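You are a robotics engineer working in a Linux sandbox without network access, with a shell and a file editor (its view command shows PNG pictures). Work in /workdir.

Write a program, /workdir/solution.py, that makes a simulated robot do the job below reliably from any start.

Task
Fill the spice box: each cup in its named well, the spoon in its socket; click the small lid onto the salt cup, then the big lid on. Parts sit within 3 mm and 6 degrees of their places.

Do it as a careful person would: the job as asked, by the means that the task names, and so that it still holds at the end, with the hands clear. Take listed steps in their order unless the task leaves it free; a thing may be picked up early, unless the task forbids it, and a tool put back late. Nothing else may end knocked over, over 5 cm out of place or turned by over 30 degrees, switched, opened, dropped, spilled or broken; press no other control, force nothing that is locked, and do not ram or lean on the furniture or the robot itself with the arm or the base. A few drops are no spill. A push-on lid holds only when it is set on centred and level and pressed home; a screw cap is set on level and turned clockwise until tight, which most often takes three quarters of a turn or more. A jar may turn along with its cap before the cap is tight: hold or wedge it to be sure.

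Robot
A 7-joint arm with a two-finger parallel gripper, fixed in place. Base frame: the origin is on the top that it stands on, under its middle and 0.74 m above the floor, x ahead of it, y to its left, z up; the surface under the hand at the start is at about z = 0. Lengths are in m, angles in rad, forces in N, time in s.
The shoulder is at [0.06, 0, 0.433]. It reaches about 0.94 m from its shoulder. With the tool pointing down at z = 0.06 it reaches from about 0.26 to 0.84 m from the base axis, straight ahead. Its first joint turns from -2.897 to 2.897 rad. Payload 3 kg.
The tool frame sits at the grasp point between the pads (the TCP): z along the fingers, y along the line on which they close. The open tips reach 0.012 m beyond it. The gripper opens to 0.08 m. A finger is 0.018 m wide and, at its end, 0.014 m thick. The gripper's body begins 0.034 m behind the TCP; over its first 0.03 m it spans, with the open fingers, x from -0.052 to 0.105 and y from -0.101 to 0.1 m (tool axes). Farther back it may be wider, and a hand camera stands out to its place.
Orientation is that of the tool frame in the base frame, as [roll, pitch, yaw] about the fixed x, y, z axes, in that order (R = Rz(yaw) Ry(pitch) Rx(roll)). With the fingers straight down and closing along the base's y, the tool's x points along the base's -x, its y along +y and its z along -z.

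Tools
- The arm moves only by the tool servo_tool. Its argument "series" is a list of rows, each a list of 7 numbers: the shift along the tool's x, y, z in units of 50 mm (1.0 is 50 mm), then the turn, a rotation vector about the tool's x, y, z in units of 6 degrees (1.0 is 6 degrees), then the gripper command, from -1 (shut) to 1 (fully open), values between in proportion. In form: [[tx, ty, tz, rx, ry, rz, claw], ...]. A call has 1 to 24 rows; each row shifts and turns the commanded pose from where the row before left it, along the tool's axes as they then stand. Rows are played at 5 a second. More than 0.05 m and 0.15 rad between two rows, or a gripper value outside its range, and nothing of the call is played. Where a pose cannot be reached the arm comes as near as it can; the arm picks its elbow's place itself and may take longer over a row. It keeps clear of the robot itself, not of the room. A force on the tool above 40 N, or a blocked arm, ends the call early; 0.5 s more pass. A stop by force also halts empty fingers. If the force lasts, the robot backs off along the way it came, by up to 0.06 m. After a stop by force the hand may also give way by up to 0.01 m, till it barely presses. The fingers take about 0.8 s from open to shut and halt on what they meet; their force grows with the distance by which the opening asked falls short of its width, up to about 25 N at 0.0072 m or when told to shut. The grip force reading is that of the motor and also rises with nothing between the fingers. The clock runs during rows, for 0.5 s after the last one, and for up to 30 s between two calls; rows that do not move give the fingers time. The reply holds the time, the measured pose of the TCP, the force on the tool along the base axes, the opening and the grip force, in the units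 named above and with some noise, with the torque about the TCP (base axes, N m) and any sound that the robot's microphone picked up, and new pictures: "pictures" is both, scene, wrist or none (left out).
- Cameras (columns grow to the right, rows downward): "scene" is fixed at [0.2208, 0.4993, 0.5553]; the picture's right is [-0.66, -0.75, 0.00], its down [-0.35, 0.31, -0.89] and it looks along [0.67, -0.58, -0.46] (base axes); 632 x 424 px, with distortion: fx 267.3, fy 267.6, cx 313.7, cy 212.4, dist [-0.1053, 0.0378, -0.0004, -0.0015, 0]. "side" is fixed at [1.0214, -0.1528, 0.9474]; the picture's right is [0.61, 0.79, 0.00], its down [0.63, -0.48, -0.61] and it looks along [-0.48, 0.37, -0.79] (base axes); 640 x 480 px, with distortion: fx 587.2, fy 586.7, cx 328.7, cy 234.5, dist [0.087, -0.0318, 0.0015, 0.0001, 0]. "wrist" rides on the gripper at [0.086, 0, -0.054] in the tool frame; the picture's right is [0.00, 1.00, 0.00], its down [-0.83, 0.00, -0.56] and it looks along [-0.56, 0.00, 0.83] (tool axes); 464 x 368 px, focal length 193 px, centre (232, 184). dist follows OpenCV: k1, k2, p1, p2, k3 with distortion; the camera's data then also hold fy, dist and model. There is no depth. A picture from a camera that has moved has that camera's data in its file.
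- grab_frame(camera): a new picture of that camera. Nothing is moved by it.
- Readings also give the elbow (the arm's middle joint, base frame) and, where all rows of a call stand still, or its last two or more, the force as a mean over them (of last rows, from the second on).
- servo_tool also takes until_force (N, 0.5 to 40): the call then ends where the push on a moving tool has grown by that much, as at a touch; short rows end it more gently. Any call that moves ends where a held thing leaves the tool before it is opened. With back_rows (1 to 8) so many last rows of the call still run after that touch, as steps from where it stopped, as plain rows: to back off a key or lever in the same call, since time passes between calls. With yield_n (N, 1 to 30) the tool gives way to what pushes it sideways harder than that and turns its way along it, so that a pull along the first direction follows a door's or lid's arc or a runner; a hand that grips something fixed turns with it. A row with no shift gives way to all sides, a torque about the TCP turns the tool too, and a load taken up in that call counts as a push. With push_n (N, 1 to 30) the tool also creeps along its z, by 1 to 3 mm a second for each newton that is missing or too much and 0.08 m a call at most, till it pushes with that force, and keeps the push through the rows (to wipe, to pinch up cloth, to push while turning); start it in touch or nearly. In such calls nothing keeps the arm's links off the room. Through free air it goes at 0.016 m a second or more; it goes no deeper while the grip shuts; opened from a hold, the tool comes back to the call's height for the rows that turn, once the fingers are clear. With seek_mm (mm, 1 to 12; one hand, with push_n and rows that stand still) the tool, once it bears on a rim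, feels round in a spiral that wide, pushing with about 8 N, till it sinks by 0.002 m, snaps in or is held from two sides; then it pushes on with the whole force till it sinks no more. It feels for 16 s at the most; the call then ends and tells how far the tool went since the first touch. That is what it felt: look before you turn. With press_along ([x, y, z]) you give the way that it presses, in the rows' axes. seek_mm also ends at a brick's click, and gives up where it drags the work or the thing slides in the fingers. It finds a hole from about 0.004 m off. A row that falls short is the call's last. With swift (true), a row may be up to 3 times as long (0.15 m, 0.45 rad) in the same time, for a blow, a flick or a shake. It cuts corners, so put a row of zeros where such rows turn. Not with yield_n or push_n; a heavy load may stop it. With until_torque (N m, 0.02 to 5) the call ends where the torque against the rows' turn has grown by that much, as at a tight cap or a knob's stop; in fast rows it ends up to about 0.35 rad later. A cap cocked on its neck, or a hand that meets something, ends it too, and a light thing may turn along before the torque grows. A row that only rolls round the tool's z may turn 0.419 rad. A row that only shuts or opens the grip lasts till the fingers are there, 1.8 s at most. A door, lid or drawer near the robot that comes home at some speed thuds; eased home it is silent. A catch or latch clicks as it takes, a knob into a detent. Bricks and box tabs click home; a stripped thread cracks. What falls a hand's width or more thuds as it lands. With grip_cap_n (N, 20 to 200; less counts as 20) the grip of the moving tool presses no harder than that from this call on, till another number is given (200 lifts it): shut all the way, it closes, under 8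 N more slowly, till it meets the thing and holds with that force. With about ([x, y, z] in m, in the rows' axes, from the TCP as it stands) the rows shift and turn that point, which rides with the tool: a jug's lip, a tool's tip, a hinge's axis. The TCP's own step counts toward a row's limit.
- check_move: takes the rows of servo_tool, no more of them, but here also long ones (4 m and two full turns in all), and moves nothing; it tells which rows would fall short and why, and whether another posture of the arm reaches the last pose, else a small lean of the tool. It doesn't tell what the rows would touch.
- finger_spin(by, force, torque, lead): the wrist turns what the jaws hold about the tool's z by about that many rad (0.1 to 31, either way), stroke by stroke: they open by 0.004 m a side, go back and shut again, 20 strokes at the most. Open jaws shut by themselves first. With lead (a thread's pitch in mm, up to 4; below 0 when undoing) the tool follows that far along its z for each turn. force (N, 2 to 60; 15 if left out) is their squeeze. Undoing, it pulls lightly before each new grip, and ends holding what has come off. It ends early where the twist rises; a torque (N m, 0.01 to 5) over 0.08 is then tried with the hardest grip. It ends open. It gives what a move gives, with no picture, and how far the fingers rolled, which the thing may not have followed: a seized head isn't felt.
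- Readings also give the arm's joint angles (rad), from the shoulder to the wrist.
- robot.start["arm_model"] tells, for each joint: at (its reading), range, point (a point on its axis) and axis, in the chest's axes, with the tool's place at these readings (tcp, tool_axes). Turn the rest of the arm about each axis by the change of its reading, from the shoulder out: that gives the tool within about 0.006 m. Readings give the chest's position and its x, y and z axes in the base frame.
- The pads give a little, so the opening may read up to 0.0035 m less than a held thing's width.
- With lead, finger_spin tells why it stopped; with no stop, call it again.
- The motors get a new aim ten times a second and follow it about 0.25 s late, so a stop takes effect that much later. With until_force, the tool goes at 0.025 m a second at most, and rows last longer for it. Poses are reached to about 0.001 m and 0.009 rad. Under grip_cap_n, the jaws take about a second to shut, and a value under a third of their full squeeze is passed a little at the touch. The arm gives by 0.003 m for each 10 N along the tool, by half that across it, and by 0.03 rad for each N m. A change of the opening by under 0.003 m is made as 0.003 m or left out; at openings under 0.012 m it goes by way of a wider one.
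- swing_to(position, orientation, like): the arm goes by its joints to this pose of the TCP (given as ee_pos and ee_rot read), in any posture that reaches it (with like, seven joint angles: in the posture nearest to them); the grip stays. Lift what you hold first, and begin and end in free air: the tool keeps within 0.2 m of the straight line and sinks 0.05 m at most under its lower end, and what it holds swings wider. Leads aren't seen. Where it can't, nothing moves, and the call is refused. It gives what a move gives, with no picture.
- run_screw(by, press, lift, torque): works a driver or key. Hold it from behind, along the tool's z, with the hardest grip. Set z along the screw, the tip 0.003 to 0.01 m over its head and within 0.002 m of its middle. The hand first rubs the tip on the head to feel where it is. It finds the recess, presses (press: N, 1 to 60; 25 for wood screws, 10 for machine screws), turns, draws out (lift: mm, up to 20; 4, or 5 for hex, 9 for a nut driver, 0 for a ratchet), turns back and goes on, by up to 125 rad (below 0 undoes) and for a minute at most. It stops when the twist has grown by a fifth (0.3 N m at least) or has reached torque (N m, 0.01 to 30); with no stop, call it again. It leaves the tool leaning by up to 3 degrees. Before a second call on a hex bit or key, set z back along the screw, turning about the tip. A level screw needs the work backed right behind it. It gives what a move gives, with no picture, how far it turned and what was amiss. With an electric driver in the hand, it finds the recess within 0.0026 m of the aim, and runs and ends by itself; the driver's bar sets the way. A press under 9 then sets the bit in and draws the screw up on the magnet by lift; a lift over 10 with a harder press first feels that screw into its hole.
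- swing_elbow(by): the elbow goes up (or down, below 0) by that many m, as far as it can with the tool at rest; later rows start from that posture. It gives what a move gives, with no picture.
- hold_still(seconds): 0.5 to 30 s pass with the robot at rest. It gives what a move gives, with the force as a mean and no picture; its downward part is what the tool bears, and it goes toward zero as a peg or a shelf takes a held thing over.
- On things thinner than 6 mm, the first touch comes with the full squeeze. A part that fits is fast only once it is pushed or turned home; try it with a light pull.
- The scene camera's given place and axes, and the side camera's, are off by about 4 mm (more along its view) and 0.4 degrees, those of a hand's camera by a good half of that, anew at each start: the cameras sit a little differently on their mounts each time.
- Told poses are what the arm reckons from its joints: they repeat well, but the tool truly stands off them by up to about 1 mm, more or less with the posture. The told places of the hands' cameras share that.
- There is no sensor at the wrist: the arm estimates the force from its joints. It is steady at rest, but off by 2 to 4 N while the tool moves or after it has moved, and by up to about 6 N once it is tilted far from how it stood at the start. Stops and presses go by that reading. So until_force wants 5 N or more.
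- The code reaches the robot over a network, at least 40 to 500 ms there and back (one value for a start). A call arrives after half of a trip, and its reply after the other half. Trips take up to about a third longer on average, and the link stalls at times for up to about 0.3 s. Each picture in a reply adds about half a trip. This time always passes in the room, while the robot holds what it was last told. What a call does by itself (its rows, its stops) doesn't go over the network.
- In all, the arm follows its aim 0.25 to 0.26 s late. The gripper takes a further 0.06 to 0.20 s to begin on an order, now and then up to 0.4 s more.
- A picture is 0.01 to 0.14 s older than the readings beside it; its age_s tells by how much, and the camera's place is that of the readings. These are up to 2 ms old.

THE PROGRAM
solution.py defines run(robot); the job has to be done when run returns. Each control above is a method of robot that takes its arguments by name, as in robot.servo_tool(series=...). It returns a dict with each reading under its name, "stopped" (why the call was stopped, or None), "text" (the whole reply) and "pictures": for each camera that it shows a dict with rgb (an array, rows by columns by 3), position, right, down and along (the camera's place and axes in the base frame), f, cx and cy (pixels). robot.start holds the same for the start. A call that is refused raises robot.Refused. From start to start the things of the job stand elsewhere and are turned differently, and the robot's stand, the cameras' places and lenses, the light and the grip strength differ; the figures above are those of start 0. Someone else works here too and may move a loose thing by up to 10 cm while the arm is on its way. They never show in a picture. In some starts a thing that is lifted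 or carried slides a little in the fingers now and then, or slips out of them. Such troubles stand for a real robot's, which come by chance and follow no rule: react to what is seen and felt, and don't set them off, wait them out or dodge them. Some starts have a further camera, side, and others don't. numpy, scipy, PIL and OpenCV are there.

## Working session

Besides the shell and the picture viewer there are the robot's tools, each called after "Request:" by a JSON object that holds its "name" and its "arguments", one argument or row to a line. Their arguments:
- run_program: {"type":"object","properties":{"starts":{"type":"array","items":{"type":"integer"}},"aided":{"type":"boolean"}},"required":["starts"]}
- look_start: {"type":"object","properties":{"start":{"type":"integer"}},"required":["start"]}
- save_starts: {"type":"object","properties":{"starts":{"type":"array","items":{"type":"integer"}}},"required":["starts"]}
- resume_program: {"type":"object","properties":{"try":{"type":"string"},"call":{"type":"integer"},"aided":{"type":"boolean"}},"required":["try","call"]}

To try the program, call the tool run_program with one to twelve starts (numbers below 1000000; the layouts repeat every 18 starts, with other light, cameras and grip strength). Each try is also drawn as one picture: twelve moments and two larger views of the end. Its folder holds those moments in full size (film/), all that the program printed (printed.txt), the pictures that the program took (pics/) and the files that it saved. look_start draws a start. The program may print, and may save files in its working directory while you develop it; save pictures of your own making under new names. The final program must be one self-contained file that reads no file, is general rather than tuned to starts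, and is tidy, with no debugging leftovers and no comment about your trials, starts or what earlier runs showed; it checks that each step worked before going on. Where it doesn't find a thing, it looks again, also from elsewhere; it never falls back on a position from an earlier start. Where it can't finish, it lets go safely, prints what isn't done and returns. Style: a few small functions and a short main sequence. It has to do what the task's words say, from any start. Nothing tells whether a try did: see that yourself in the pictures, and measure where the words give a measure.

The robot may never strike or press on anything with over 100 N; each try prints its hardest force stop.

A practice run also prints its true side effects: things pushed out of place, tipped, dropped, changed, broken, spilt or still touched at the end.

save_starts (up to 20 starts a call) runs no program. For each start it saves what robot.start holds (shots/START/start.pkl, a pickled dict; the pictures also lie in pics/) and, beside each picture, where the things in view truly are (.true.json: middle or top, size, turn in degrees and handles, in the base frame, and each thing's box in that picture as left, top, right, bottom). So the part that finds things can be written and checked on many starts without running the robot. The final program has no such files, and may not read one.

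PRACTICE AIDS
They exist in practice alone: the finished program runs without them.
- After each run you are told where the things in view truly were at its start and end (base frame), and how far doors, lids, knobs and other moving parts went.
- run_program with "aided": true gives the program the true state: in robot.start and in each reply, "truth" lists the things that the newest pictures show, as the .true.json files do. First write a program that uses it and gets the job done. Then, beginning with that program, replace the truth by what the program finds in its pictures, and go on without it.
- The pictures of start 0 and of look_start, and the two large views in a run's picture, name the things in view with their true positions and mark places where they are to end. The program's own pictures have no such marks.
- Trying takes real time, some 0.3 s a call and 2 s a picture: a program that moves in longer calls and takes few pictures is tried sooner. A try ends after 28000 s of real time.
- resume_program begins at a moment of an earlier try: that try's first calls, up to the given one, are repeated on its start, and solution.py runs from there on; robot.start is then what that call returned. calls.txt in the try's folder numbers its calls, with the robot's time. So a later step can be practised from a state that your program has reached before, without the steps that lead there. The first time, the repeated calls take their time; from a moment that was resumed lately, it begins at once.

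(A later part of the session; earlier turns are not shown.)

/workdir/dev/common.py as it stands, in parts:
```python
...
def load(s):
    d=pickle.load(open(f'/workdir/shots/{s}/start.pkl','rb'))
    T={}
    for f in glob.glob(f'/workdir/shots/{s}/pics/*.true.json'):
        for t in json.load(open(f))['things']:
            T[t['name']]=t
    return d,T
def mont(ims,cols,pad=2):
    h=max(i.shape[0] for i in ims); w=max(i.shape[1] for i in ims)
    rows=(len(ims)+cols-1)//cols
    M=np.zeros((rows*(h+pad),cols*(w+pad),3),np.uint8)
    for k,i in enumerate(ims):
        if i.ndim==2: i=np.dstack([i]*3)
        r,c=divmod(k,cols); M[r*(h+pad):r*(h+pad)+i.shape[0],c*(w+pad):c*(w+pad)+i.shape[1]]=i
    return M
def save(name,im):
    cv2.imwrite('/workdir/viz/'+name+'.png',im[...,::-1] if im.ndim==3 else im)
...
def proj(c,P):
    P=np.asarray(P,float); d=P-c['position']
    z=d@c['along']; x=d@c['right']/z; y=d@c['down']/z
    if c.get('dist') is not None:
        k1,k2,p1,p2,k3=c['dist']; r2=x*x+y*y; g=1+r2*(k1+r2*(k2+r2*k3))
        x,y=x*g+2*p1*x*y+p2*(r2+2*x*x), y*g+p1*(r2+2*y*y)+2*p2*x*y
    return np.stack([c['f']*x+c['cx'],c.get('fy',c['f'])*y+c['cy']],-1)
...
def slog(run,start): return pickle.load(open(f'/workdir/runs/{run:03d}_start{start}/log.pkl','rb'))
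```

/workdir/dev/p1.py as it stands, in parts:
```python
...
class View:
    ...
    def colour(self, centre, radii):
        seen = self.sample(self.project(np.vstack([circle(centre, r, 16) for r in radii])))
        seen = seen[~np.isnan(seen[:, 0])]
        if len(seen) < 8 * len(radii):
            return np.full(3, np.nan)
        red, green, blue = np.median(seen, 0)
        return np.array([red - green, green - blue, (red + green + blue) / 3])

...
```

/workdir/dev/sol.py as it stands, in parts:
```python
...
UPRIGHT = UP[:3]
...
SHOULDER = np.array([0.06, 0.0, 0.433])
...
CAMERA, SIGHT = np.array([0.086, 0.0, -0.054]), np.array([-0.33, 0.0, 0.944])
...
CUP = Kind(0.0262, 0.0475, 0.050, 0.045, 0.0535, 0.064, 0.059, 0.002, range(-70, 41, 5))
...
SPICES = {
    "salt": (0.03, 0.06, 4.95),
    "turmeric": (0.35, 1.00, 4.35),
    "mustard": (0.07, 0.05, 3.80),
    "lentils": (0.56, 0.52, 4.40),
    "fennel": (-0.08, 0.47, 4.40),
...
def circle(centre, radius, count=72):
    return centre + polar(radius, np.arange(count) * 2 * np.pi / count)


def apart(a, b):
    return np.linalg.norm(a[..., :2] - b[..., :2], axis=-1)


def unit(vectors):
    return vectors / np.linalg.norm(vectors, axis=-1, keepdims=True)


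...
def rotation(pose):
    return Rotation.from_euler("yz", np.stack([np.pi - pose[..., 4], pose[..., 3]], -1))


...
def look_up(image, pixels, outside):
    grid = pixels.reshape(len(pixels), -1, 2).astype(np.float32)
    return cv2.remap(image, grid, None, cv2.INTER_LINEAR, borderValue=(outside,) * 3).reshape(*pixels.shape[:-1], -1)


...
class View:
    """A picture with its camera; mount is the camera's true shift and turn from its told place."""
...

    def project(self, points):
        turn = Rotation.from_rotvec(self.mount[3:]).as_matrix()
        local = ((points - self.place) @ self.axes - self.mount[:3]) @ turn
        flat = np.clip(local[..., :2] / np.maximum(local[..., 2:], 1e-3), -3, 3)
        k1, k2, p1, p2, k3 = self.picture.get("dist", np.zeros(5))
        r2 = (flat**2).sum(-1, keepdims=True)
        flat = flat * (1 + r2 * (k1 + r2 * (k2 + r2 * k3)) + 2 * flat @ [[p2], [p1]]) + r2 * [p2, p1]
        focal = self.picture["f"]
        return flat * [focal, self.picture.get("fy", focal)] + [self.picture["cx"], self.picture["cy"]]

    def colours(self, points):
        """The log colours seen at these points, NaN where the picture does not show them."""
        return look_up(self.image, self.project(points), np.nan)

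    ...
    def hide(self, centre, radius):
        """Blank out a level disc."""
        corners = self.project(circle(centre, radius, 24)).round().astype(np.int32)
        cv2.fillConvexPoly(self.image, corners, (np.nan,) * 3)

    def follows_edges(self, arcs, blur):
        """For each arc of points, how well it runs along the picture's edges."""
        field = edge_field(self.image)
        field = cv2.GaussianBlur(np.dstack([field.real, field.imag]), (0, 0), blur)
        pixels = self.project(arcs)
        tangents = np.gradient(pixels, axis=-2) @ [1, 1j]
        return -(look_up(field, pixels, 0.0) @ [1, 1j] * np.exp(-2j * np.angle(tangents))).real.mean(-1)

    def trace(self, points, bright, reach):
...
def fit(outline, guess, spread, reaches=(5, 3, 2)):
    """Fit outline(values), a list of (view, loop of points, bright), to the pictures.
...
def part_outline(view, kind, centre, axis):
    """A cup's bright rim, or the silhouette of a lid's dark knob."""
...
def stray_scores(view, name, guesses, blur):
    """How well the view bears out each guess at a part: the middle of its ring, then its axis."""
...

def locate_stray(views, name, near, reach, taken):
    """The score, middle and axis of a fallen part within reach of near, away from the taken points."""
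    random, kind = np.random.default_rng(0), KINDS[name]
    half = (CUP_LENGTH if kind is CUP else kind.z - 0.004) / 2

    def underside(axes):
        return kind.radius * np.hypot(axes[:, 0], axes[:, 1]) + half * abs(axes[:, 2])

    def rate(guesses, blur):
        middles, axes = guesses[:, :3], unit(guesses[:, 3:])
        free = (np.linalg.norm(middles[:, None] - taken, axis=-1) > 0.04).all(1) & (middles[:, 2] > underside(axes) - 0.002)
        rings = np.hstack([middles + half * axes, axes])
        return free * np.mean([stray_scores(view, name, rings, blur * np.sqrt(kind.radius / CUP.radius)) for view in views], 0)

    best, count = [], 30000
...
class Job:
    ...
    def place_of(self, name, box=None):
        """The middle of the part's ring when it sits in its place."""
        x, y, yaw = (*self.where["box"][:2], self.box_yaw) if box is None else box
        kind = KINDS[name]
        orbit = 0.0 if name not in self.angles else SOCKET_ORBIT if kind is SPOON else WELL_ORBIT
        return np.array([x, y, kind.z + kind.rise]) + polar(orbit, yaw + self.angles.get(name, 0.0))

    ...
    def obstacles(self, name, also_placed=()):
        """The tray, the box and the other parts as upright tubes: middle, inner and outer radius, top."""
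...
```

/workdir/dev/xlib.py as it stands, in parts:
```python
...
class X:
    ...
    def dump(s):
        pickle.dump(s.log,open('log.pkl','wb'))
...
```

```bash
cd /workdir/dev; cat > t16.py <<'EOF'
from common import *
import sol, sys, time, glob, re
from sol import *
N = {**{n: n + " cup" for n in SPICES}, "small lid": "small lid", "big lid": "big lid"}
def sets(run,s):
    out=[];cur=[]
    for e in slog(run,s):
        if e.get('pictures') and 'wrist' in e['pictures']:
            if e['tag'].startswith('rescue') and ('locate' in e['tag'] or ('/' not in e['tag'] and run<18)):
                cur.append(e)
                if len(cur)==4: out.append(cur); cur=[]
            else: cur=[]
    return out
if __name__=='__main__':
    data=[]
    for d in sorted(glob.glob('/workdir/runs/0*_start*')):
        run,s=map(int,re.findall(r'(\d+)_start(\d+)',d)[0])
        if run<15 or not os.path.exists(d+'/log.pkl'): continue
        S=sets(run,s); last=None
        for k,E in enumerate(S):
            e=E[-1]; n=e['tag'].split('/')[0][7:]
            if n not in N or N[n] not in e['truth']: continue
            T=e['truth'][N[n]]
            key=(n,tuple(np.round(T['centre'],2)))
            if last and last[0]==key and last[1]>=2: continue
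            last=(key, last[1]+1 if last and last[0]==key else 1)
            data.append(dict(run=run,s=s,k=k,name=n,T=T,where=e['where'],yaw=e['yaw'],angles=e['angles'],placed=e['placed'],mount=e['mount'],pics=[x['pictures']['wrist'] for x in E],poses=[x['pose'] for x in E],truth=e['truth']))
            print(len(data)-1,run,s,k,n,T['centre'],T['tilt'],'z %.3f'%E[0]['pose'][2], 'box %.3f'%apart(np.array(T['centre']),e['where']['box']))
    pickle.dump(data,open('strays.pkl','wb'))
EOF
python3 t16.py
```

```text
0 15 13 0 mustard [0.725, 0.359, 0.026] 0 z 0.228 box 0.397
1 15 14 0 big lid [0.824, -0.238, 0.024] 0 z 0.228 box 0.266
2 15 14 1 big lid [0.815, -0.239, 0.024] 0 z 0.228 box 0.257
3 16 12 0 turmeric [0.254, 0.254, 0.028] 0 z 0.228 box 0.067
4 16 12 1 turmeric [0.254, 0.253, 0.028] 0 z 0.228 box 0.067
5 16 12 2 fennel [0.604, 0.309, 0.026] 0 z 0.228 box 0.290
6 16 12 3 fennel [0.604, 0.309, 0.026] 0 z 0.228 box 0.289
7 16 15 0 salt [0.394, 0.244, 0.035] 77 z 0.228 box 0.282
8 16 15 1 salt [0.394, 0.244, 0.035] 77 z 0.228 box 0.282
9 16 3 0 lentils [0.463, -0.112, 0.037] 59 z 0.228 box 0.190
10 16 3 1 lentils [0.463, -0.112, 0.037] 59 z 0.228 box 0.190
11 16 5 0 salt [0.391, 0.251, 0.035] 25 z 0.228 box 0.289
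12 16 5 1 salt [0.391, 0.251, 0.035] 25 z 0.228 box 0.289
13 16 7 0 salt [0.181, -0.379, 0.07] 0 z 0.228 box 0.346
14 16 7 1 salt [0.194, -0.411, 0.041] 72 z 0.228 box 0.346
15 16 7 2 salt [0.194, -0.411, 0.041] 71 z 0.228 box 0.346
16 16 8 0 salt [0.333, -0.178, 0.026] 0 z 0.228 box 0.394
17 17 12 0 turmeric [0.316, 0.278, 0.028] 0 z 0.231 box 0.000
18 17 12 1 turmeric [0.316, 0.278, 0.028] 0 z 0.162 box 0.000
19 17 12 2 turmeric [0.544, 0.277, 0.026] 0 z 0.231 box 0.228
20 17 12 3 turmeric [0.544, 0.277, 0.026] 0 z 0.162 box 0.228
21 17 12 4 lentils [0.494, 0.264, 0.031] 14 z 0.231 box 0.179
22 17 12 5 lentils [0.494, 0.264, 0.031] 14 z 0.162 box 0.179
23 17 12 6 lentils [0.543, 0.279, 0.026] 0 z 0.231 box 0.227
24 17 12 7 lentils [0.543, 0.279, 0.026] 0 z 0.162 box 0.227
25 17 12 8 cumin [0.437, 0.375, 0.022] 0 z 0.231 box 0.155
26 17 12 9 cumin [0.437, 0.375, 0.022] 0 z 0.162 box 0.155
27 17 12 10 chilli [0.517, 0.394, 0.032] 165 z 0.231 box 0.232
28 17 12 11 chilli [0.517, 0.394, 0.032] 165 z 0.162 box 0.232
29 17 12 14 salt [0.588, 0.35, 0.033] 20 z 0.231 box 0.282
30 17 12 15 salt [0.588, 0.35, 0.033] 20 z 0.162 box 0.282
31 17 12 16 salt [0.435, 0.375, 0.022] 0 z 0.231 box 0.154
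32 17 12 17 salt [0.435, 0.375, 0.022] 0 z 0.162 box 0.154
33 17 12 18 mustard [0.52, 0.293, 0.036] 31 z 0.231 box 0.205
34 17 12 19 mustard [0.52, 0.293, 0.036] 31 z 0.162 box 0.205
35 17 12 20 mustard [0.435, 0.375, 0.022] 0 z 0.231 box 0.154
36 17 12 21 mustard [0.435, 0.375, 0.022] 0 z 0.162 box 0.154
37 17 12 22 chilli [0.517, 0.394, 0.032] 165 z 0.231 box 0.233
38 17 12 23 chilli [0.517, 0.394, 0.032] 165 z 0.162 box 0.233
39 17 15 0 lentils [0.26, 0.423, 0.04] 56 z 0.231 box 0.069
40 17 15 1 lentils [0.26, 0.423, 0.04] 56 z 0.162 box 0.069
41 17 15 2 lentils [0.268, 0.282, 0.026] 0 z 0.231 box 0.210
42 17 15 3 lentils [0.268, 0.282, 0.026] 0 z 0.162 box 0.210
43 17 15 4 cumin [0.319, 0.46, 0.028] 0 z 0.231 box 0.067
44 17 15 5 cumin [0.319, 0.46, 0.028] 0 z 0.162 box 0.067
45 17 15 6 cumin [0.365, 0.196, 0.026] 0 z 0.231 box 0.314
46 17 15 7 cumin [0.365, 0.196, 0.026] 0 z 0.162 box 0.314
47 17 15 8 fennel [0.282, 0.312, 0.037] 35 z 0.231 box 0.182
48 17 15 9 fennel [0.282, 0.312, 0.037] 35 z 0.162 box 0.182
49 17 3 0 lentils [0.507, -0.112, 0.026] 0 z 0.231 box 0.221
50 17 3 1 lentils [0.507, -0.112, 0.026] 0 z 0.162 box 0.221
51 17 3 2 cumin [0.411, 0.066, 0.04] 45 z 0.231 box 0.068
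52 17 3 3 cumin [0.411, 0.066, 0.04] 45 z 0.162 box 0.068
53 17 3 4 salt [0.498, -0.002, 0.027] 90 z 0.231 box 0.157
54 17 3 5 salt [0.498, -0.002, 0.027] 90 z 0.162 box 0.157
55 17 3 6 fennel [0.606, -0.167, 0.026] 0 z 0.231 box 0.332
56 17 3 7 fennel [0.606, -0.167, 0.026] 0 z 0.162 box 0.332
57 17 3 8 salt [0.498, -0.002, 0.027] 90 z 0.231 box 0.157
58 17 3 9 salt [0.498, -0.002, 0.027] 90 z 0.162 box 0.157
59 17 5 0 turmeric [0.216, 0.449, 0.044] 92 z 0.231 box 0.067
60 17 5 1 turmeric [0.216, 0.449, 0.044] 92 z 0.162 box 0.067
61 17 5 2 cumin [0.368, 0.192, 0.026] 0 z 0.231 box 0.333
62 17 5 3 cumin [0.368, 0.192, 0.026] 0 z 0.162 box 0.333
63 17 5 4 salt [0.371, 0.138, 0.026] 0 z 0.231 box 0.385
64 17 5 5 salt [0.371, 0.138, 0.026] 0 z 0.162 box 0.385
65 17 5 6 mustard [0.269, 0.457, 0.068] 28 z 0.231 box 0.050
66 17 5 7 mustard [0.269, 0.457, 0.068] 28 z 0.162 box 0.050
67 17 5 10 mustard [0.272, 0.447, 0.058] 36 z 0.231 box 0.061
68 17 5 11 mustard [0.272, 0.447, 0.058] 36 z 0.162 box 0.061
69 17 5 12 mustard [0.273, 0.44, 0.05] 51 z 0.231 box 0.068
70 17 5 13 mustard [0.273, 0.44, 0.05] 51 z 0.162 box 0.068
71 17 5 14 turmeric [0.216, 0.447, 0.044] 88 z 0.231 box 0.069
72 17 5 15 turmeric [0.216, 0.447, 0.044] 88 z 0.162 box 0.069
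73 17 7 0 turmeric [0.377, -0.294, 0.022] 0 z 0.231 box 0.133
74 17 7 1 turmeric [0.377, -0.294, 0.022] 0 z 0.162 box 0.133
75 17 7 2 salt [0.391, -0.343, 0.027] 90 z 0.231 box 0.142
76 17 7 3 salt [0.391, -0.343, 0.027] 90 z 0.162 box 0.142
77 17 7 4 salt [0.173, -0.376, 0.026] 0 z 0.231 box 0.352
78 17 7 5 salt [0.173, -0.376, 0.026] 0 z 0.162 box 0.352
79 17 7 6 chilli [0.47, -0.315, 0.028] 0 z 0.231 box 0.066
80 17 7 7 chilli [0.47, -0.315, 0.028] 0 z 0.162 box 0.066
81 18 27 0 cumin [0.378, -0.065, 0.026] 0 z 0.231 box 0.348
82 18 27 1 cumin [0.378, -0.065, 0.026] 0 z 0.162 box 0.348
83 18 31 0 mustard [0.806, 0.379, 0.026] 0 z 0.231 box 0.478
84 18 31 1 mustard [0.806, 0.379, 0.026] 0 z 0.162 box 0.478
85 18 32 0 cumin [0.439, -0.348, 0.03] 21 z 0.231 box 0.149
86 18 32 1 cumin [0.439, -0.348, 0.03] 21 z 0.162 box 0.149
87 18 32 2 cumin [0.269, -0.311, 0.026] 0 z 0.231 box 0.294
88 18 32 3 cumin [0.269, -0.311, 0.026] 0 z 0.162 box 0.294
89 22 35 0 cumin [-0.01, -0.362, 0.026] 0 z 0.231 box 0.310
90 22 35 1 cumin [-0.01, -0.362, 0.026] 0 z 0.162 box 0.310
91 25 12 0 turmeric [0.316, 0.278, 0.028] 0 z 0.231 box 0.001
92 25 12 1 turmeric [0.316, 0.278, 0.028] 0 z 0.162 box 0.001
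93 25 12 2 turmeric [0.545, 0.278, 0.026] 0 z 0.231 box 0.229
94 25 12 3 turmeric [0.545, 0.278, 0.026] 0 z 0.162 box 0.229
95 25 12 4 lentils [0.501, 0.264, 0.031] 11 z 0.231 box 0.185
96 25 12 5 lentils [0.501, 0.264, 0.031] 11 z 0.162 box 0.185
97 25 12 6 lentils [0.545, 0.278, 0.026] 0 z 0.231 box 0.229
98 25 12 7 lentils [0.545, 0.278, 0.026] 0 z 0.162 box 0.229
99 25 12 8 cumin [0.426, 0.372, 0.022] 0 z 0.231 box 0.145
100 25 12 9 cumin [0.426, 0.372, 0.022] 0 z 0.162 box 0.145
101 25 12 10 chilli [0.511, 0.398, 0.032] 92 z 0.231 box 0.229
102 25 12 11 chilli [0.511, 0.398, 0.032] 92 z 0.162 box 0.229
103 25 12 12 chilli [0.537, 0.271, 0.026] 0 z 0.231 box 0.221
104 25 12 13 chilli [0.537, 0.271, 0.026] 0 z 0.162 box 0.221
105 25 12 14 salt [0.583, 0.297, 0.031] 90 z 0.231 box 0.267
106 25 12 15 salt [0.583, 0.297, 0.031] 90 z 0.162 box 0.267
107 25 12 16 salt [0.423, 0.378, 0.022] 0 z 0.231 box 0.147
108 25 12 17 salt [0.423, 0.378, 0.022] 0 z 0.162 box 0.147
109 25 12 18 mustard [0.533, 0.309, 0.026] 0 z 0.231 box 0.219
110 25 12 19 mustard [0.533, 0.309, 0.026] 0 z 0.162 box 0.219
111 25 15 0 lentils [0.261, 0.426, 0.037] 73 z 0.231 box 0.066
112 25 15 1 lentils [0.261, 0.426, 0.037] 73 z 0.162 box 0.066
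113 25 15 2 lentils [0.268, 0.201, 0.026] 0 z 0.231 box 0.291
114 25 15 3 lentils [0.268, 0.201, 0.026] 0 z 0.162 box 0.291
115 25 15 4 fennel [0.285, 0.359, 0.038] 61 z 0.231 box 0.135
116 25 15 5 fennel [0.285, 0.359, 0.038] 61 z 0.162 box 0.135
117 25 15 6 fennel [0.362, 0.193, 0.026] 0 z 0.231 box 0.316
118 25 15 7 fennel [0.362, 0.193, 0.026] 0 z 0.162 box 0.316
119 25 3 0 lentils [0.434, -0.069, 0.022] 0 z 0.231 box 0.139
120 25 3 1 lentils [0.434, -0.069, 0.022] 0 z 0.162 box 0.139
121 25 3 2 chilli [0.568, 0.056, 0.027] 90 z 0.231 box 0.220
122 25 3 3 chilli [0.568, 0.056, 0.027] 90 z 0.162 box 0.220
123 25 3 10 salt [0.613, -0.093, 0.035] 25 z 0.231 box 0.295
124 25 3 11 salt [0.613, -0.093, 0.035] 25 z 0.162 box 0.295
125 25 3 12 salt [0.57, -0.186, 0.026] 0 z 0.231 box 0.316
126 25 3 13 salt [0.57, -0.186, 0.026] 0 z 0.162 box 0.316
127 25 3 14 mustard [0.563, -0.084, 0.034] 23 z 0.231 box 0.247
128 25 3 15 mustard [0.563, -0.084, 0.034] 23 z 0.162 box 0.247
129 25 3 16 mustard [0.567, -0.183, 0.026] 0 z 0.231 box 0.312
130 25 3 17 mustard [0.567, -0.183, 0.026] 0 z 0.162 box 0.312
131 25 3 18 chilli [0.568, 0.056, 0.027] 90 z 0.231 box 0.219
132 25 3 19 chilli [0.568, 0.056, 0.027] 90 z 0.162 box 0.219
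133 25 36 0 salt [0.553, 0.28, 0.028] 0 z 0.231 box 0.000
134 25 36 1 salt [0.553, 0.28, 0.028] 0 z 0.162 box 0.000
135 25 44 0 turmeric [0.387, 0.012, 0.026] 0 z 0.231 box 0.218
136 25 44 1 turmeric [0.387, 0.012, 0.026] 0 z 0.162 box 0.218
137 25 44 2 chilli [0.552, 0.039, 0.076] 0 z 0.231 box 0.103
138 25 44 3 chilli [0.552, 0.039, 0.076] 0 z 0.162 box 0.103
139 25 44 4 chilli [0.395, -0.12, 0.026] 0 z 0.231 box 0.310
140 25 44 5 chilli [0.395, -0.12, 0.026] 0 z 0.162 box 0.310
141 25 44 6 mustard [0.528, -0.143, 0.022] 0 z 0.231 box 0.286
142 25 44 7 mustard [0.528, -0.143, 0.022] 0 z 0.162 box 0.286
143 25 5 0 turmeric [0.259, 0.438, 0.028] 0 z 0.231 box 0.067
144 25 5 1 turmeric [0.259, 0.438, 0.028] 0 z 0.162 box 0.067
145 25 5 2 cumin [0.36, 0.206, 0.026] 0 z 0.231 box 0.317
146 25 5 3 cumin [0.36, 0.206, 0.026] 0 z 0.162 box 0.317
147 25 5 4 mustard [0.271, 0.466, 0.072] 0 z 0.231 box 0.043
148 25 5 5 mustard [0.271, 0.466, 0.072] 0 z 0.162 box 0.043
149 25 5 12 turmeric [0.259, 0.438, 0.028] 0 z 0.231 box 0.067
150 25 5 13 turmeric [0.259, 0.438, 0.028] 0 z 0.162 box 0.067
151 25 5 22 mustard [0.257, 0.475, 0.072] 0 z 0.231 box 0.030
152 25 5 23 mustard [0.257, 0.475, 0.072] 0 z 0.162 box 0.030
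153 25 5 32 fennel [0.364, 0.11, 0.026] 0 z 0.231 box 0.410
154 25 5 33 fennel [0.364, 0.11, 0.026] 0 z 0.162 box 0.410
155 25 5 34 turmeric [0.26, 0.437, 0.028] 0 z 0.231 box 0.068
156 25 5 35 turmeric [0.26, 0.437, 0.028] 0 z 0.162 box 0.068
157 25 5 44 mustard [0.254, 0.477, 0.072] 0 z 0.231 box 0.027
158 25 5 45 mustard [0.254, 0.477, 0.072] 0 z 0.162 box 0.027
159 25 5 54 fennel [0.369, 0.119, 0.026] 0 z 0.231 box 0.402
160 25 5 55 fennel [0.369, 0.119, 0.026] 0 z 0.162 box 0.402
161 25 5 58 turmeric [0.26, 0.438, 0.028] 0 z 0.231 box 0.067
162 25 5 59 turmeric [0.26, 0.438, 0.028] 0 z 0.162 box 0.067
163 25 50 0 fennel [0.4, -0.329, 0.032] 92 z 0.231 box 0.173
164 25 50 1 fennel [0.4, -0.329, 0.032] 92 z 0.162 box 0.173
```

```bash
cd /workdir/dev; cat > t17.py <<'EOF'
from common import *
D=pickle.load(open('strays.pkl','rb'))
ims=[]
for i in (121,147,163):
    for p in D[i]['pics']:
        im=p['rgb'][:260].copy(); u=proj(p,np.array(D[i]['T']['centre']))
        cv2.circle(im,tuple(u.round().astype(int).tolist()),26,(255,0,255),1)
        ims.append(im)
save('a',mont(ims,4))
EOF
python3 t17.py
```

```text
(no output)
```

View /workdir/viz/a.png

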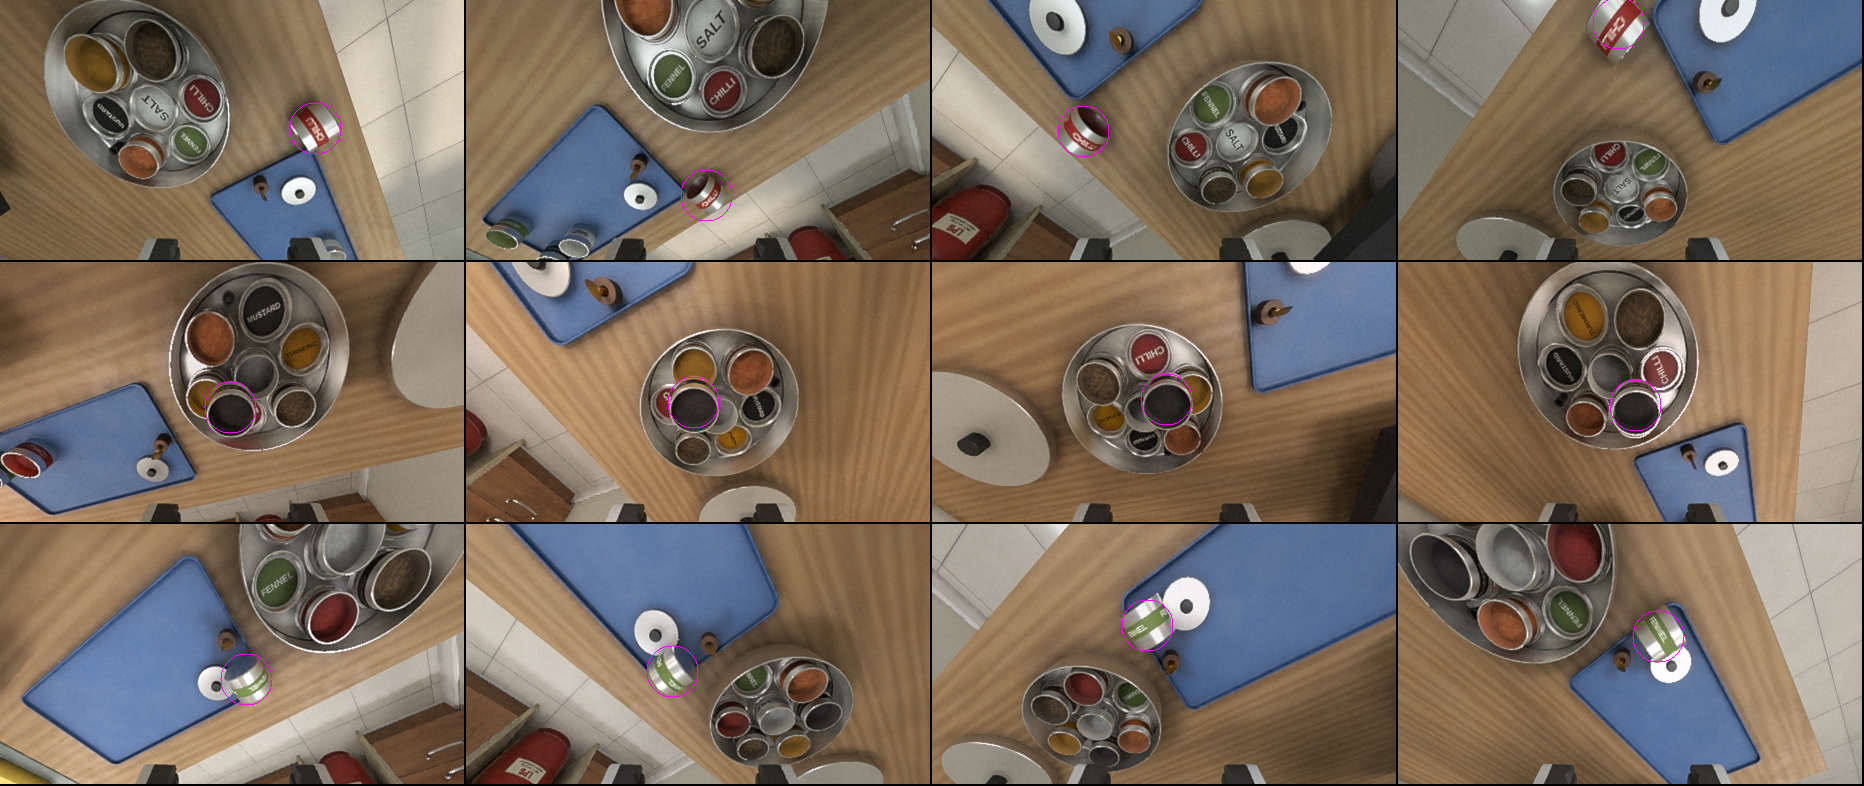

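```bash
cd /workdir/dev; cp sol.py sol_v4.py; cat > t18.py <<'EOF'
from common import *
import sol, sys, time
from sol import *
from multiprocessing import Pool
D=pickle.load(open('strays.pkl','rb'))
def setup(i):
    d=D[i]; n=d['name']
    views=[View(p,d['mount'],235) for p in d['pics']]
    j=Job.__new__(Job); j.where=d['where']; j.box_yaw=d['yaw']; j.angles=d['angles']; j.placed=d['placed']
    dist=0.26 if d['poses'][0][2]>0.2 else 0.186
    near=np.median([p[:3]+rotation(p).apply(CAMERA+dist*SIGHT) for p in d['poses']],0)
    return d,n,views,j,near
def support(views,c,ax):
    spread=np.repeat([0.004,0.15],3)
    v,s=fit(lambda v:[part_outline(view,CUP,v[:3],v[3:]) for view in views],[*c,*ax],spread)
    return s
def one(i):
    d,n,views,j,near=setup(i); T=np.array(d['T']['centre']); out=''
    others=[(c,r) for c,_,r,_ in j.obstacles(n) if r<0.04]
    taken=np.array([SHOULDER,*(c-0.02*UPRIGHT for c,_ in others)])
    for mode in ('raw','hide'):
        if mode=='hide':
            for v,(o,r) in product(views,others): v.hide(o,r)
        for what,centre,reach,tk in (('true',T,0.012,taken),('false',j.place_of(n),0.1,np.vstack([taken,T+np.array([[0,0,0],[.02,0,0],[-.02,0,0],[0,.02,0],[0,-.02,0]])]))):
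            if what=='false' and apart(near,centre)>0.2: continue
            sc,c,ax=locate_stray(views,n,centre,reach,tk)
            per=[stray_scores(v,n,np.array([[*c,*ax]]),0.75)[0] for v in views]
            out+='\n   %-4s %-5s %.2f per %s lean %3.0f z %.3f err %s own %.3f sup %.2f'%(mode,what,sc,np.round(per,2),np.degrees(np.arccos(ax[2])),c[2]-0.0215*ax[2],((c-0.0215*ax-T)*1000).round(0),apart(c-0.0215*ax,j.place_of(n)),support([View(p,d['mount'],235) for p in d['pics']],c,ax))
    print(i,d['run'],d['s'],n,T,d['T']['tilt'],'own %.3f'%apart(T,j.place_of(n)),out,flush=True)
if __name__=='__main__':
    cv2.setNumThreads(1)
    with Pool(2) as p: p.map(one,eval(sys.argv[1]),1)
EOF
export OMP_NUM_THREADS=1 OPENBLAS_NUM_THREADS=1; time python3 t18.py "[121,147,163,39,51,59,65,111]"
```

```text
121 25 3 chilli [0.568 0.056 0.027] 90 own 0.157 
   raw  true  0.34 per [0.41 0.27 0.28 0.4 ] lean  89 z 0.026 err [-4.  2. -1.] own 0.153 sup 0.74
   raw  false 0.35 per [0.33 0.47 0.34 0.28] lean   1 z 0.018 err [-154.    4.   -9.] own 0.003 sup 0.54
   hide true  0.34 per [0.41 0.27 0.28 0.4 ] lean  89 z 0.026 err [-4.  2. -1.] own 0.153 sup 0.74
   hide false 0.35 per [0.33 0.47 0.34 0.28] lean   1 z 0.018 err [-154.    4.   -9.] own 0.003 sup 0.54
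147 25 5 mustard [0.271 0.466 0.072] 0 own 0.103 
   raw  true  0.64 per [0.65 0.6  0.65 0.63] lean   5 z 0.070 err [-0. -0. -2.] own 0.103 sup 1.00
   raw  false 0.37 per [0.54 0.29 0.2  0.43] lean   2 z 0.018 err [-75.  66. -54.] own 0.003 sup 0.52
   hide true  0.24 per [0.33 0.31 0.12 0.18] lean   8 z 0.069 err [ 1.  0. -3.] own 0.103 sup 1.00
   hide false 0.32 per [0.54 0.21 0.12 0.4 ] lean   1 z 0.018 err [-75.  66. -54.] own 0.003 sup 0.50
39 17 15 lentils [0.26  0.423 0.04 ] 56 own 0.066 
   raw  true  0.51 per [0.48 0.46 0.52 0.58] lean  58 z 0.040 err [-1. -1.  0.] own 0.066 sup 0.80
   raw  false 0.39 per [0.37 0.44 0.36 0.4 ] lean   3 z 0.019 err [-57.  33. -21.] own 0.001 sup 0.54
   hide true  0.51 per [0.48 0.46 0.52 0.58] lean  58 z 0.040 err [-1. -1.  0.] own 0.066 sup 0.80
   hide false 0.39 per [0.37 0.44 0.36 0.4 ] lean   3 z 0.019 err [-57.  33. -21.] own 0.001 sup 0.54
163 25 50 fennel [ 0.4   -0.329  0.032] 92 own 0.118 
   raw  true  0.34 per [0.3  0.32 0.42 0.29] lean  91 z 0.032 err [-0. -1.  0.] own 0.119 sup 0.60
   raw  false 0.33 per [0.33 0.15 0.38 0.46] lean  27 z 0.028 err [89. 74. -4.] own 0.003 sup 0.38
   hide true  0.28 per [0.25 0.28 0.34 0.22] lean  91 z 0.033 err [-0. -1.  1.] own 0.119 sup 0.61
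   hide false 0.33 per [0.34 0.15 0.38 0.46] lean  27 z 0.028 err [88. 74. -4.] own 0.003 sup 0.41
59 17 5 turmeric [0.216 0.449 0.044] 92 own 0.127 
   raw  true  0.36 per [0.52 0.34 0.22 0.37] lean  94 z 0.042 err [-0. -1. -2.] own 0.128 sup 0.62
   raw  false 0.34 per [0.29 0.25 0.41 0.4 ] lean  40 z 0.030 err [ 31. 118. -14.] own 0.005 sup 0.38
   hide true  0.36 per [0.52 0.34 0.22 0.37] lean  94 z 0.042 err [-0. -1. -2.] own 0.128 sup 0.62
   hide false 0.34 per [0.29 0.25 0.41 0.4 ] lean  40 z 0.030 err [ 31. 118. -14.] own 0.005 sup 0.38
51 17 3 cumin [0.411 0.066 0.04 ] 45 own 0.065 
   raw  true  0.46 per [0.39 0.5  0.47 0.48] lean  47 z 0.038 err [ 1. -1. -2.] own 0.066 sup 0.88
   raw  false 0.33 per [0.35 0.49 0.2  0.28] lean   9 z 0.022 err [-50.  37. -18.] own 0.003 sup 0.41
   hide true  0.46 per [0.39 0.5  0.47 0.48] lean  47 z 0.038 err [ 1. -1. -2.] own 0.066 sup 0.88
   hide false 0.33 per [0.35 0.49 0.2  0.28] lean   9 z 0.022 err [-50.  37. -18.] own 0.003 sup 0.41
111 25 15 lentils [0.261 0.426 0.037] 73 own 0.066 
   raw  true  0.45 per [0.41 0.44 0.42 0.52] lean  73 z 0.037 err [ 0. -0.  0.] own 0.066 sup 0.64
   raw  false 0.40 per [0.36 0.41 0.43 0.4 ] lean   3 z 0.019 err [-58.  30. -18.] own 0.001 sup 0.52
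   hide true  0.45 per [0.41 0.44 0.42 0.52] lean  73 z 0.037 err [ 0. -0.  0.] own 0.066 sup 0.64
   hide false 0.40 per [0.36 0.41 0.43 0.4 ] lean   3 z 0.019 err [-58.  30. -18.] own 0.001 sup 0.52
65 17 5 mustard [0.269 0.457 0.068] 28 own 0.107 
   raw  true  0.59 per [0.58 0.67 0.53 0.59] lean  32 z 0.066 err [-0.  0. -2.] own 0.107 sup 0.99
   raw  false 0.40 per [0.48 0.47 0.3  0.34] lean   4 z 0.020 err [-71.  71. -48.] own 0.007 sup 0.59
   hide true  0.44 per [0.5  0.49 0.34 0.4 ] lean   7 z 0.058 err [ -2.  -8. -10.] own 0.112 sup 0.74
   hide false 0.35 per [0.56 0.28 0.18 0.38] lean   3 z 0.019 err [-76.  75. -49.] own 0.002 sup 0.40
real	7m50.642s
user	14m0.837s
sys	1m24.567s
```

```bash
cd /workdir/dev; python3 - <<'EOF'
s=open('sol.py').read()
s=s.replace('''        tangents = np.gradient(pixels, axis=-2) @ [1, 1j]
        return -(look_up(field, pixels, 0.0) @ [1, 1j] * np.exp(-2j * np.angle(tangents))).real.mean(-1)
''','''        du, dv = np.moveaxis(np.gradient(pixels, axis=-2), -1, 0)
        cosine, sine = np.moveaxis(look_up(field, pixels, 0.0), -1, 0)
        return ((cosine * (dv**2 - du**2) - sine * 2 * du * dv) / (du**2 + dv**2 + 1e-9)).mean(-1)
''')
open('sol.py','w').write(s)
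EOF
cat > prof.py <<'EOF'
from t18 import *
import cProfile,pstats
cv2.setNumThreads(1)
d,n,views,j,near=setup(121)
g=np.random.default_rng(0).normal(size=(30000,6))*[.05,.05,.01,1,1,1]+[*near,0,0,0]; g[:,3:]=unit(g[:,3:])
cProfile.run('for v in views: stray_scores(v,n,g,2.5)','/tmp/p')
pstats.Stats('/tmp/p').sort_stats('tottime').print_stats(8)
EOF
export OMP_NUM_THREADS=1 OPENBLAS_NUM_THREADS=1; python3 prof.py | tail -16
```

```text
         2397 function calls (2389 primitive calls) in 1.188 seconds

   Ordered by: internal time
   List reduced from 107 to 8 due to restriction <8>

   ncalls  tottime  percall  cumtime  percall filename:lineno(function)
       12    0.581    0.048    0.717    0.060 /workdir/dev/sol.py:216(project)
       72    0.181    0.003    0.181    0.003 {method 'reduce' of 'numpy.ufunc' objects}
        4    0.150    0.037    1.185    0.296 /workdir/dev/sol.py:373(stray_scores)
       12    0.049    0.004    0.049    0.004 {remap}
        4    0.046    0.012    0.823    0.206 /workdir/dev/sol.py:260(follows_edges)
        8    0.038    0.005    0.192    0.024 /workdir/dev/sol.py:380(misfit)
```

```bash
cd /workdir/dev; python3 - <<'EOF'
s=open('sol.py').read()
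a=s.index('    def project(self, points):'); b=s.index('    def colours(self, points):')
s=s[:a]+'''    def project(self, points):
        axes = self.axes @ Rotation.from_rotvec(self.mount[3:]).as_matrix()
        local = np.tensordot(axes, points - (self.place + self.axes @ self.mount[:3]), (0, -1))
        x, y = np.clip(local[:2] / np.maximum(local[2], 1e-3), -3, 3)
        if "dist" in self.picture:
            k1, k2, p1, p2, k3 = self.picture["dist"]
            r2 = x**2 + y**2
            gain = 1 + r2 * (k1 + r2 * (k2 + r2 * k3)) + 2 * (p2 * x + p1 * y)
            x, y = gain * x + p2 * r2, gain * y + p1 * r2
        focal = self.picture["f"]
        return np.stack([focal * x + self.picture["cx"], self.picture.get("fy", focal) * y + self.picture["cy"]], -1)

'''+s[b:]
open('sol.py','w').write(s)
EOF
python3 - <<'EOF'
import sys; sys.path.insert(0,'/workdir/dev')
from common import *
import sol, sol_v4
d,T=load(0)
P=np.random.default_rng(0).uniform([.2,-.3,0],[.7,.4,.1],(5,7,3))
for k,p in d['pictures'].items():
    m=[.001,.002,-.003,.01,-.005,.004]
    print(k,list(p.keys()),abs(sol.View(p,m).project(P)-sol_v4.View(p,m).project(P)).max(), sol.View(p,m).project(P[0,0]).shape)
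EOF
export OMP_NUM_THREADS=1 OPENBLAS_NUM_THREADS=1; python3 prof.py | tail -16
```

```text
scene ['position', 'right', 'down', 'along', 'f', 'cx', 'cy', 'fy', 'dist', 'model', 'age_s', 'rgb'] 6.012442270275642e-05 (2,)
wrist ['position', 'right', 'down', 'along', 'f', 'cx', 'cy', 'age_s', 'rgb'] 0.0008666757777859857 (2,)
side ['position', 'right', 'down', 'along', 'f', 'cx', 'cy', 'fy', 'dist', 'model', 'age_s', 'rgb'] 0.00023317155933000322 (2,)
         2761 function calls (2753 primitive calls) in 0.659 seconds

   Ordered by: internal time
   List reduced from 116 to 8 due to restriction <8>

   ncalls  tottime  percall  cumtime  percall filename:lineno(function)
        4    0.125    0.031    0.656    0.164 /workdir/dev/sol.py:375(stray_scores)
       12    0.078    0.007    0.194    0.016 /workdir/dev/sol.py:216(project)
       60    0.069    0.001    0.069    0.001 {method 'reduce' of 'numpy.ufunc' objects}
        4    0.057    0.014    0.389    0.097 /workdir/dev/sol.py:262(follows_edges)
       12    0.048    0.004    0.048    0.004 {remap}
        8    0.041    0.005    0.120    0.015 /workdir/dev/sol.py:382(misfit)
```

```bash
cd /workdir/dev; python3 - <<'EOF'
s=open('sol.py').read()
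s=s.replace('''def locate_stray(views, name, near, reach, taken):
    """The score, middle and axis of a fallen part within reach of near, away from the taken points."""
''','''def locate_stray(views, name, near, reach, taken, well):
    """The score, middle and axis of a fallen part within reach of near, away from the taken points.

    A guess at the part's own well needs a higher score, since the label there has the part's colour.
    """
''')
s=s.replace('''        return free * np.mean([stray_scores(view, name, rings, blur * np.sqrt(kind.radius / CUP.radius)) for view in views], 0)
''','''        scores = np.mean([stray_scores(view, name, rings, blur * np.sqrt(kind.radius / CUP.radius)) for view in views], 0)
        return free * scores * np.where(apart(middles, well) < 0.02, 0.6, 1.0)
''')
open('sol.py','w').write(s)
EOF
cat > t19.py <<'EOF'
from t18 import *
def one(i):
    d,n,views,j,near=setup(i); T=np.array(d['T']['centre']); out=''
    others=[(c,r) for c,_,r,_ in j.obstacles(n) if r<0.04]
    taken=np.array([SHOULDER,*(c-0.02*UPRIGHT for c,_ in others)])
    if abs(near-T)[:2].max()>0.09: near=T+np.clip(near-T,-0.08,0.08)
    for what,tk in (('true',taken),('false',np.vstack([taken,T+np.array([[0,0,0],[.02,0,0],[-.02,0,0],[0,.02,0],[0,-.02,0],[0,0,.03]])]))):
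        sc,c,ax=locate_stray(views,n,near,0.1,tk,j.place_of(n)); m=c-0.0215*ax
        out+=' | %s %.2f lean %3.0f z %.3f err %4.0f own %.3f box %.3f'%(what,sc,np.degrees(np.arccos(ax[2])),m[2],np.linalg.norm(m-T)*1000,apart(m,j.place_of(n)),apart(m,j.where['box']))
    print('%3d %-8s %3d'%(i,n,d['T']['tilt']),out,flush=True)
if __name__=='__main__':
    cv2.setNumThreads(1)
    with Pool(2) as p: p.map(one,eval(sys.argv[1]),1)
EOF
export OMP_NUM_THREADS=1 OPENBLAS_NUM_THREADS=1; time python3 t19.py "[121,147,163,39,51,59,65,67,69,71,111,149,151,7,9,11,13,14,21,27,29,33,47,53,75,85,95,101,105,115,123,127,133,137]"
```

```text
121 chilli    90  | true 0.34 lean  89 z 0.025 err    4 own 0.153 box 0.216 | false 0.23 lean 174 z 0.022 err  176 own 0.065 box 0.068
147 mustard    0  | true 0.64 lean   4 z 0.069 err    3 own 0.103 box 0.043 | false 0.28 lean  28 z 0.028 err  114 own 0.066 box 0.064
163 fennel    92  | true 0.33 lean  91 z 0.032 err    1 own 0.119 box 0.174 | false 0.24 lean  10 z 0.025 err   99 own 0.020 box 0.080
 39 lentils   56  | true 0.51 lean  58 z 0.040 err    1 own 0.066 box 0.070 | false 0.24 lean   2 z 0.019 err   69 own 0.001 box 0.068
 51 cumin     45  | true 0.46 lean  47 z 0.038 err    2 own 0.066 box 0.069 | false 0.26 lean  11 z 0.023 err   69 own 0.062 box 0.004
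 59 turmeric  92  | true 0.37 lean  94 z 0.043 err    1 own 0.127 box 0.068 | false 0.26 lean 178 z 0.021 err  128 own 0.067 box 0.061
 65 mustard   28  | true 0.59 lean  32 z 0.066 err    2 own 0.107 box 0.050 | false 0.30 lean   6 z 0.028 err   41 own 0.113 box 0.058
 67 mustard   36  | true 0.59 lean  34 z 0.055 err    3 own 0.116 box 0.060 | false 0.26 lean  39 z 0.069 err   77 own 0.060 box 0.061
 69 mustard   51  | true 0.50 lean  53 z 0.049 err    1 own 0.122 box 0.067 | false 0.26 lean  86 z 0.044 err   60 own 0.101 box 0.081
 71 turmeric  88  | true 0.37 lean  87 z 0.043 err    1 own 0.128 box 0.069 | false 0.26 lean 178 z 0.020 err   89 own 0.066 box 0.063
111 lentils   73  | true 0.45 lean  73 z 0.038 err    1 own 0.066 box 0.066 | false 0.24 lean   4 z 0.019 err   68 own 0.001 box 0.067
149 turmeric   0  | true 0.40 lean 175 z 0.070 err   56 own 0.097 box 0.030 | false 0.38 lean 175 z 0.072 err   58 own 0.096 box 0.029
151 mustard    0  | true 0.63 lean   3 z 0.069 err    3 own 0.086 box 0.030 | false 0.27 lean  26 z 0.029 err  107 own 0.065 box 0.068
  7 salt      77  | true 0.41 lean  78 z 0.037 err    2 own 0.282 box 0.282 | false 0.32 lean  10 z 0.033 err   55 own 0.228 box 0.228
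  9 lentils   59  | true 0.54 lean  61 z 0.036 err    1 own 0.153 box 0.190 | false 0.28 lean 164 z 0.026 err  215 own 0.062 box 0.066
 11 salt      25  | true 0.41 lean  29 z 0.028 err  224 own 0.072 box 0.072 | false 0.41 lean  29 z 0.028 err  224 own 0.072 box 0.072
 13 salt       0  | true 0.42 lean  30 z 0.033 err   94 own 0.262 box 0.262 | false 0.42 lean  30 z 0.033 err   94 own 0.262 box 0.262
 14 salt      72  | true 0.43 lean  20 z 0.033 err   81 own 0.267 box 0.267 | false 0.43 lean  20 z 0.033 err   81 own 0.267 box 0.267
 21 lentils   14  | true 0.65 lean  17 z 0.032 err    2 own 0.128 box 0.178 | false 0.25 lean  14 z 0.025 err  109 own 0.022 box 0.078
 27 chilli   165  | true 0.40 lean 163 z 0.032 err    2 own 0.198 box 0.232 | false 0.18 lean 178 z 0.022 err  160 own 0.070 box 0.074
 29 salt      20  | true 0.56 lean  18 z 0.032 err    2 own 0.282 box 0.282 | false 0.52 lean  16 z 0.029 err   89 own 0.230 box 0.230
 33 mustard   31  | true 0.61 lean  31 z 0.035 err    2 own 0.228 box 0.204 | false 0.46 lean  18 z 0.029 err  106 own 0.279 box 0.232
 47 fennel    35  | true 0.56 lean  37 z 0.036 err    2 own 0.115 box 0.182 | false 0.24 lean   9 z 0.025 err  106 own 0.022 box 0.078
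 53 salt      90  | true 0.34 lean   2 z 0.019 err    8 own 0.160 box 0.160 | false 0.33 lean  27 z 0.028 err  174 own 0.063 box 0.063
 75 salt      90  | true 0.40 lean  89 z 0.028 err    1 own 0.142 box 0.142 | false 0.38 lean  10 z 0.024 err   96 own 0.067 box 0.067
 85 cumin     21  | true 0.64 lean  12 z 0.027 err    5 own 0.149 box 0.147 | false 0.31 lean  11 z 0.023 err   86 own 0.071 box 0.070
 95 lentils   11  | true 0.66 lean  15 z 0.030 err    1 own 0.135 box 0.185 | false 0.24 lean  13 z 0.024 err  116 own 0.020 box 0.079
101 chilli    92  | true 0.36 lean  88 z 0.032 err    0 own 0.193 box 0.229 | false 0.17 lean 177 z 0.022 err  156 own 0.070 box 0.075
105 salt      90  | true 0.39 lean  88 z 0.031 err    1 own 0.267 box 0.267 | false 0.30 lean  26 z 0.033 err   79 own 0.255 box 0.255
115 fennel    61  | true 0.43 lean  61 z 0.037 err    1 own 0.070 box 0.135 | false 0.24 lean  33 z 0.030 err   66 own 0.021 box 0.071
123 salt      25  | true 0.59 lean  24 z 0.032 err    3 own 0.295 box 0.295 | false 0.22 lean 111 z 0.065 err   54 own 0.261 box 0.261
127 mustard   23  | true 0.62 lean  23 z 0.030 err    4 own 0.294 box 0.247 | false 0.24 lean  87 z 0.028 err  126 own 0.274 box 0.210
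133 salt       0  | true 0.38 lean   8 z 0.021 err   63 own 0.063 box 0.063 | false 0.38 lean   8 z 0.021 err   63 own 0.063 box 0.063
137 chilli     0  | true 0.61 lean   5 z 0.075 err    1 own 0.044 box 0.103 | false 0.24 lean   5 z 0.035 err   41 own 0.044 box 0.102
real	7m4.694s
user	12m2.527s
sys	1m46.859s
```

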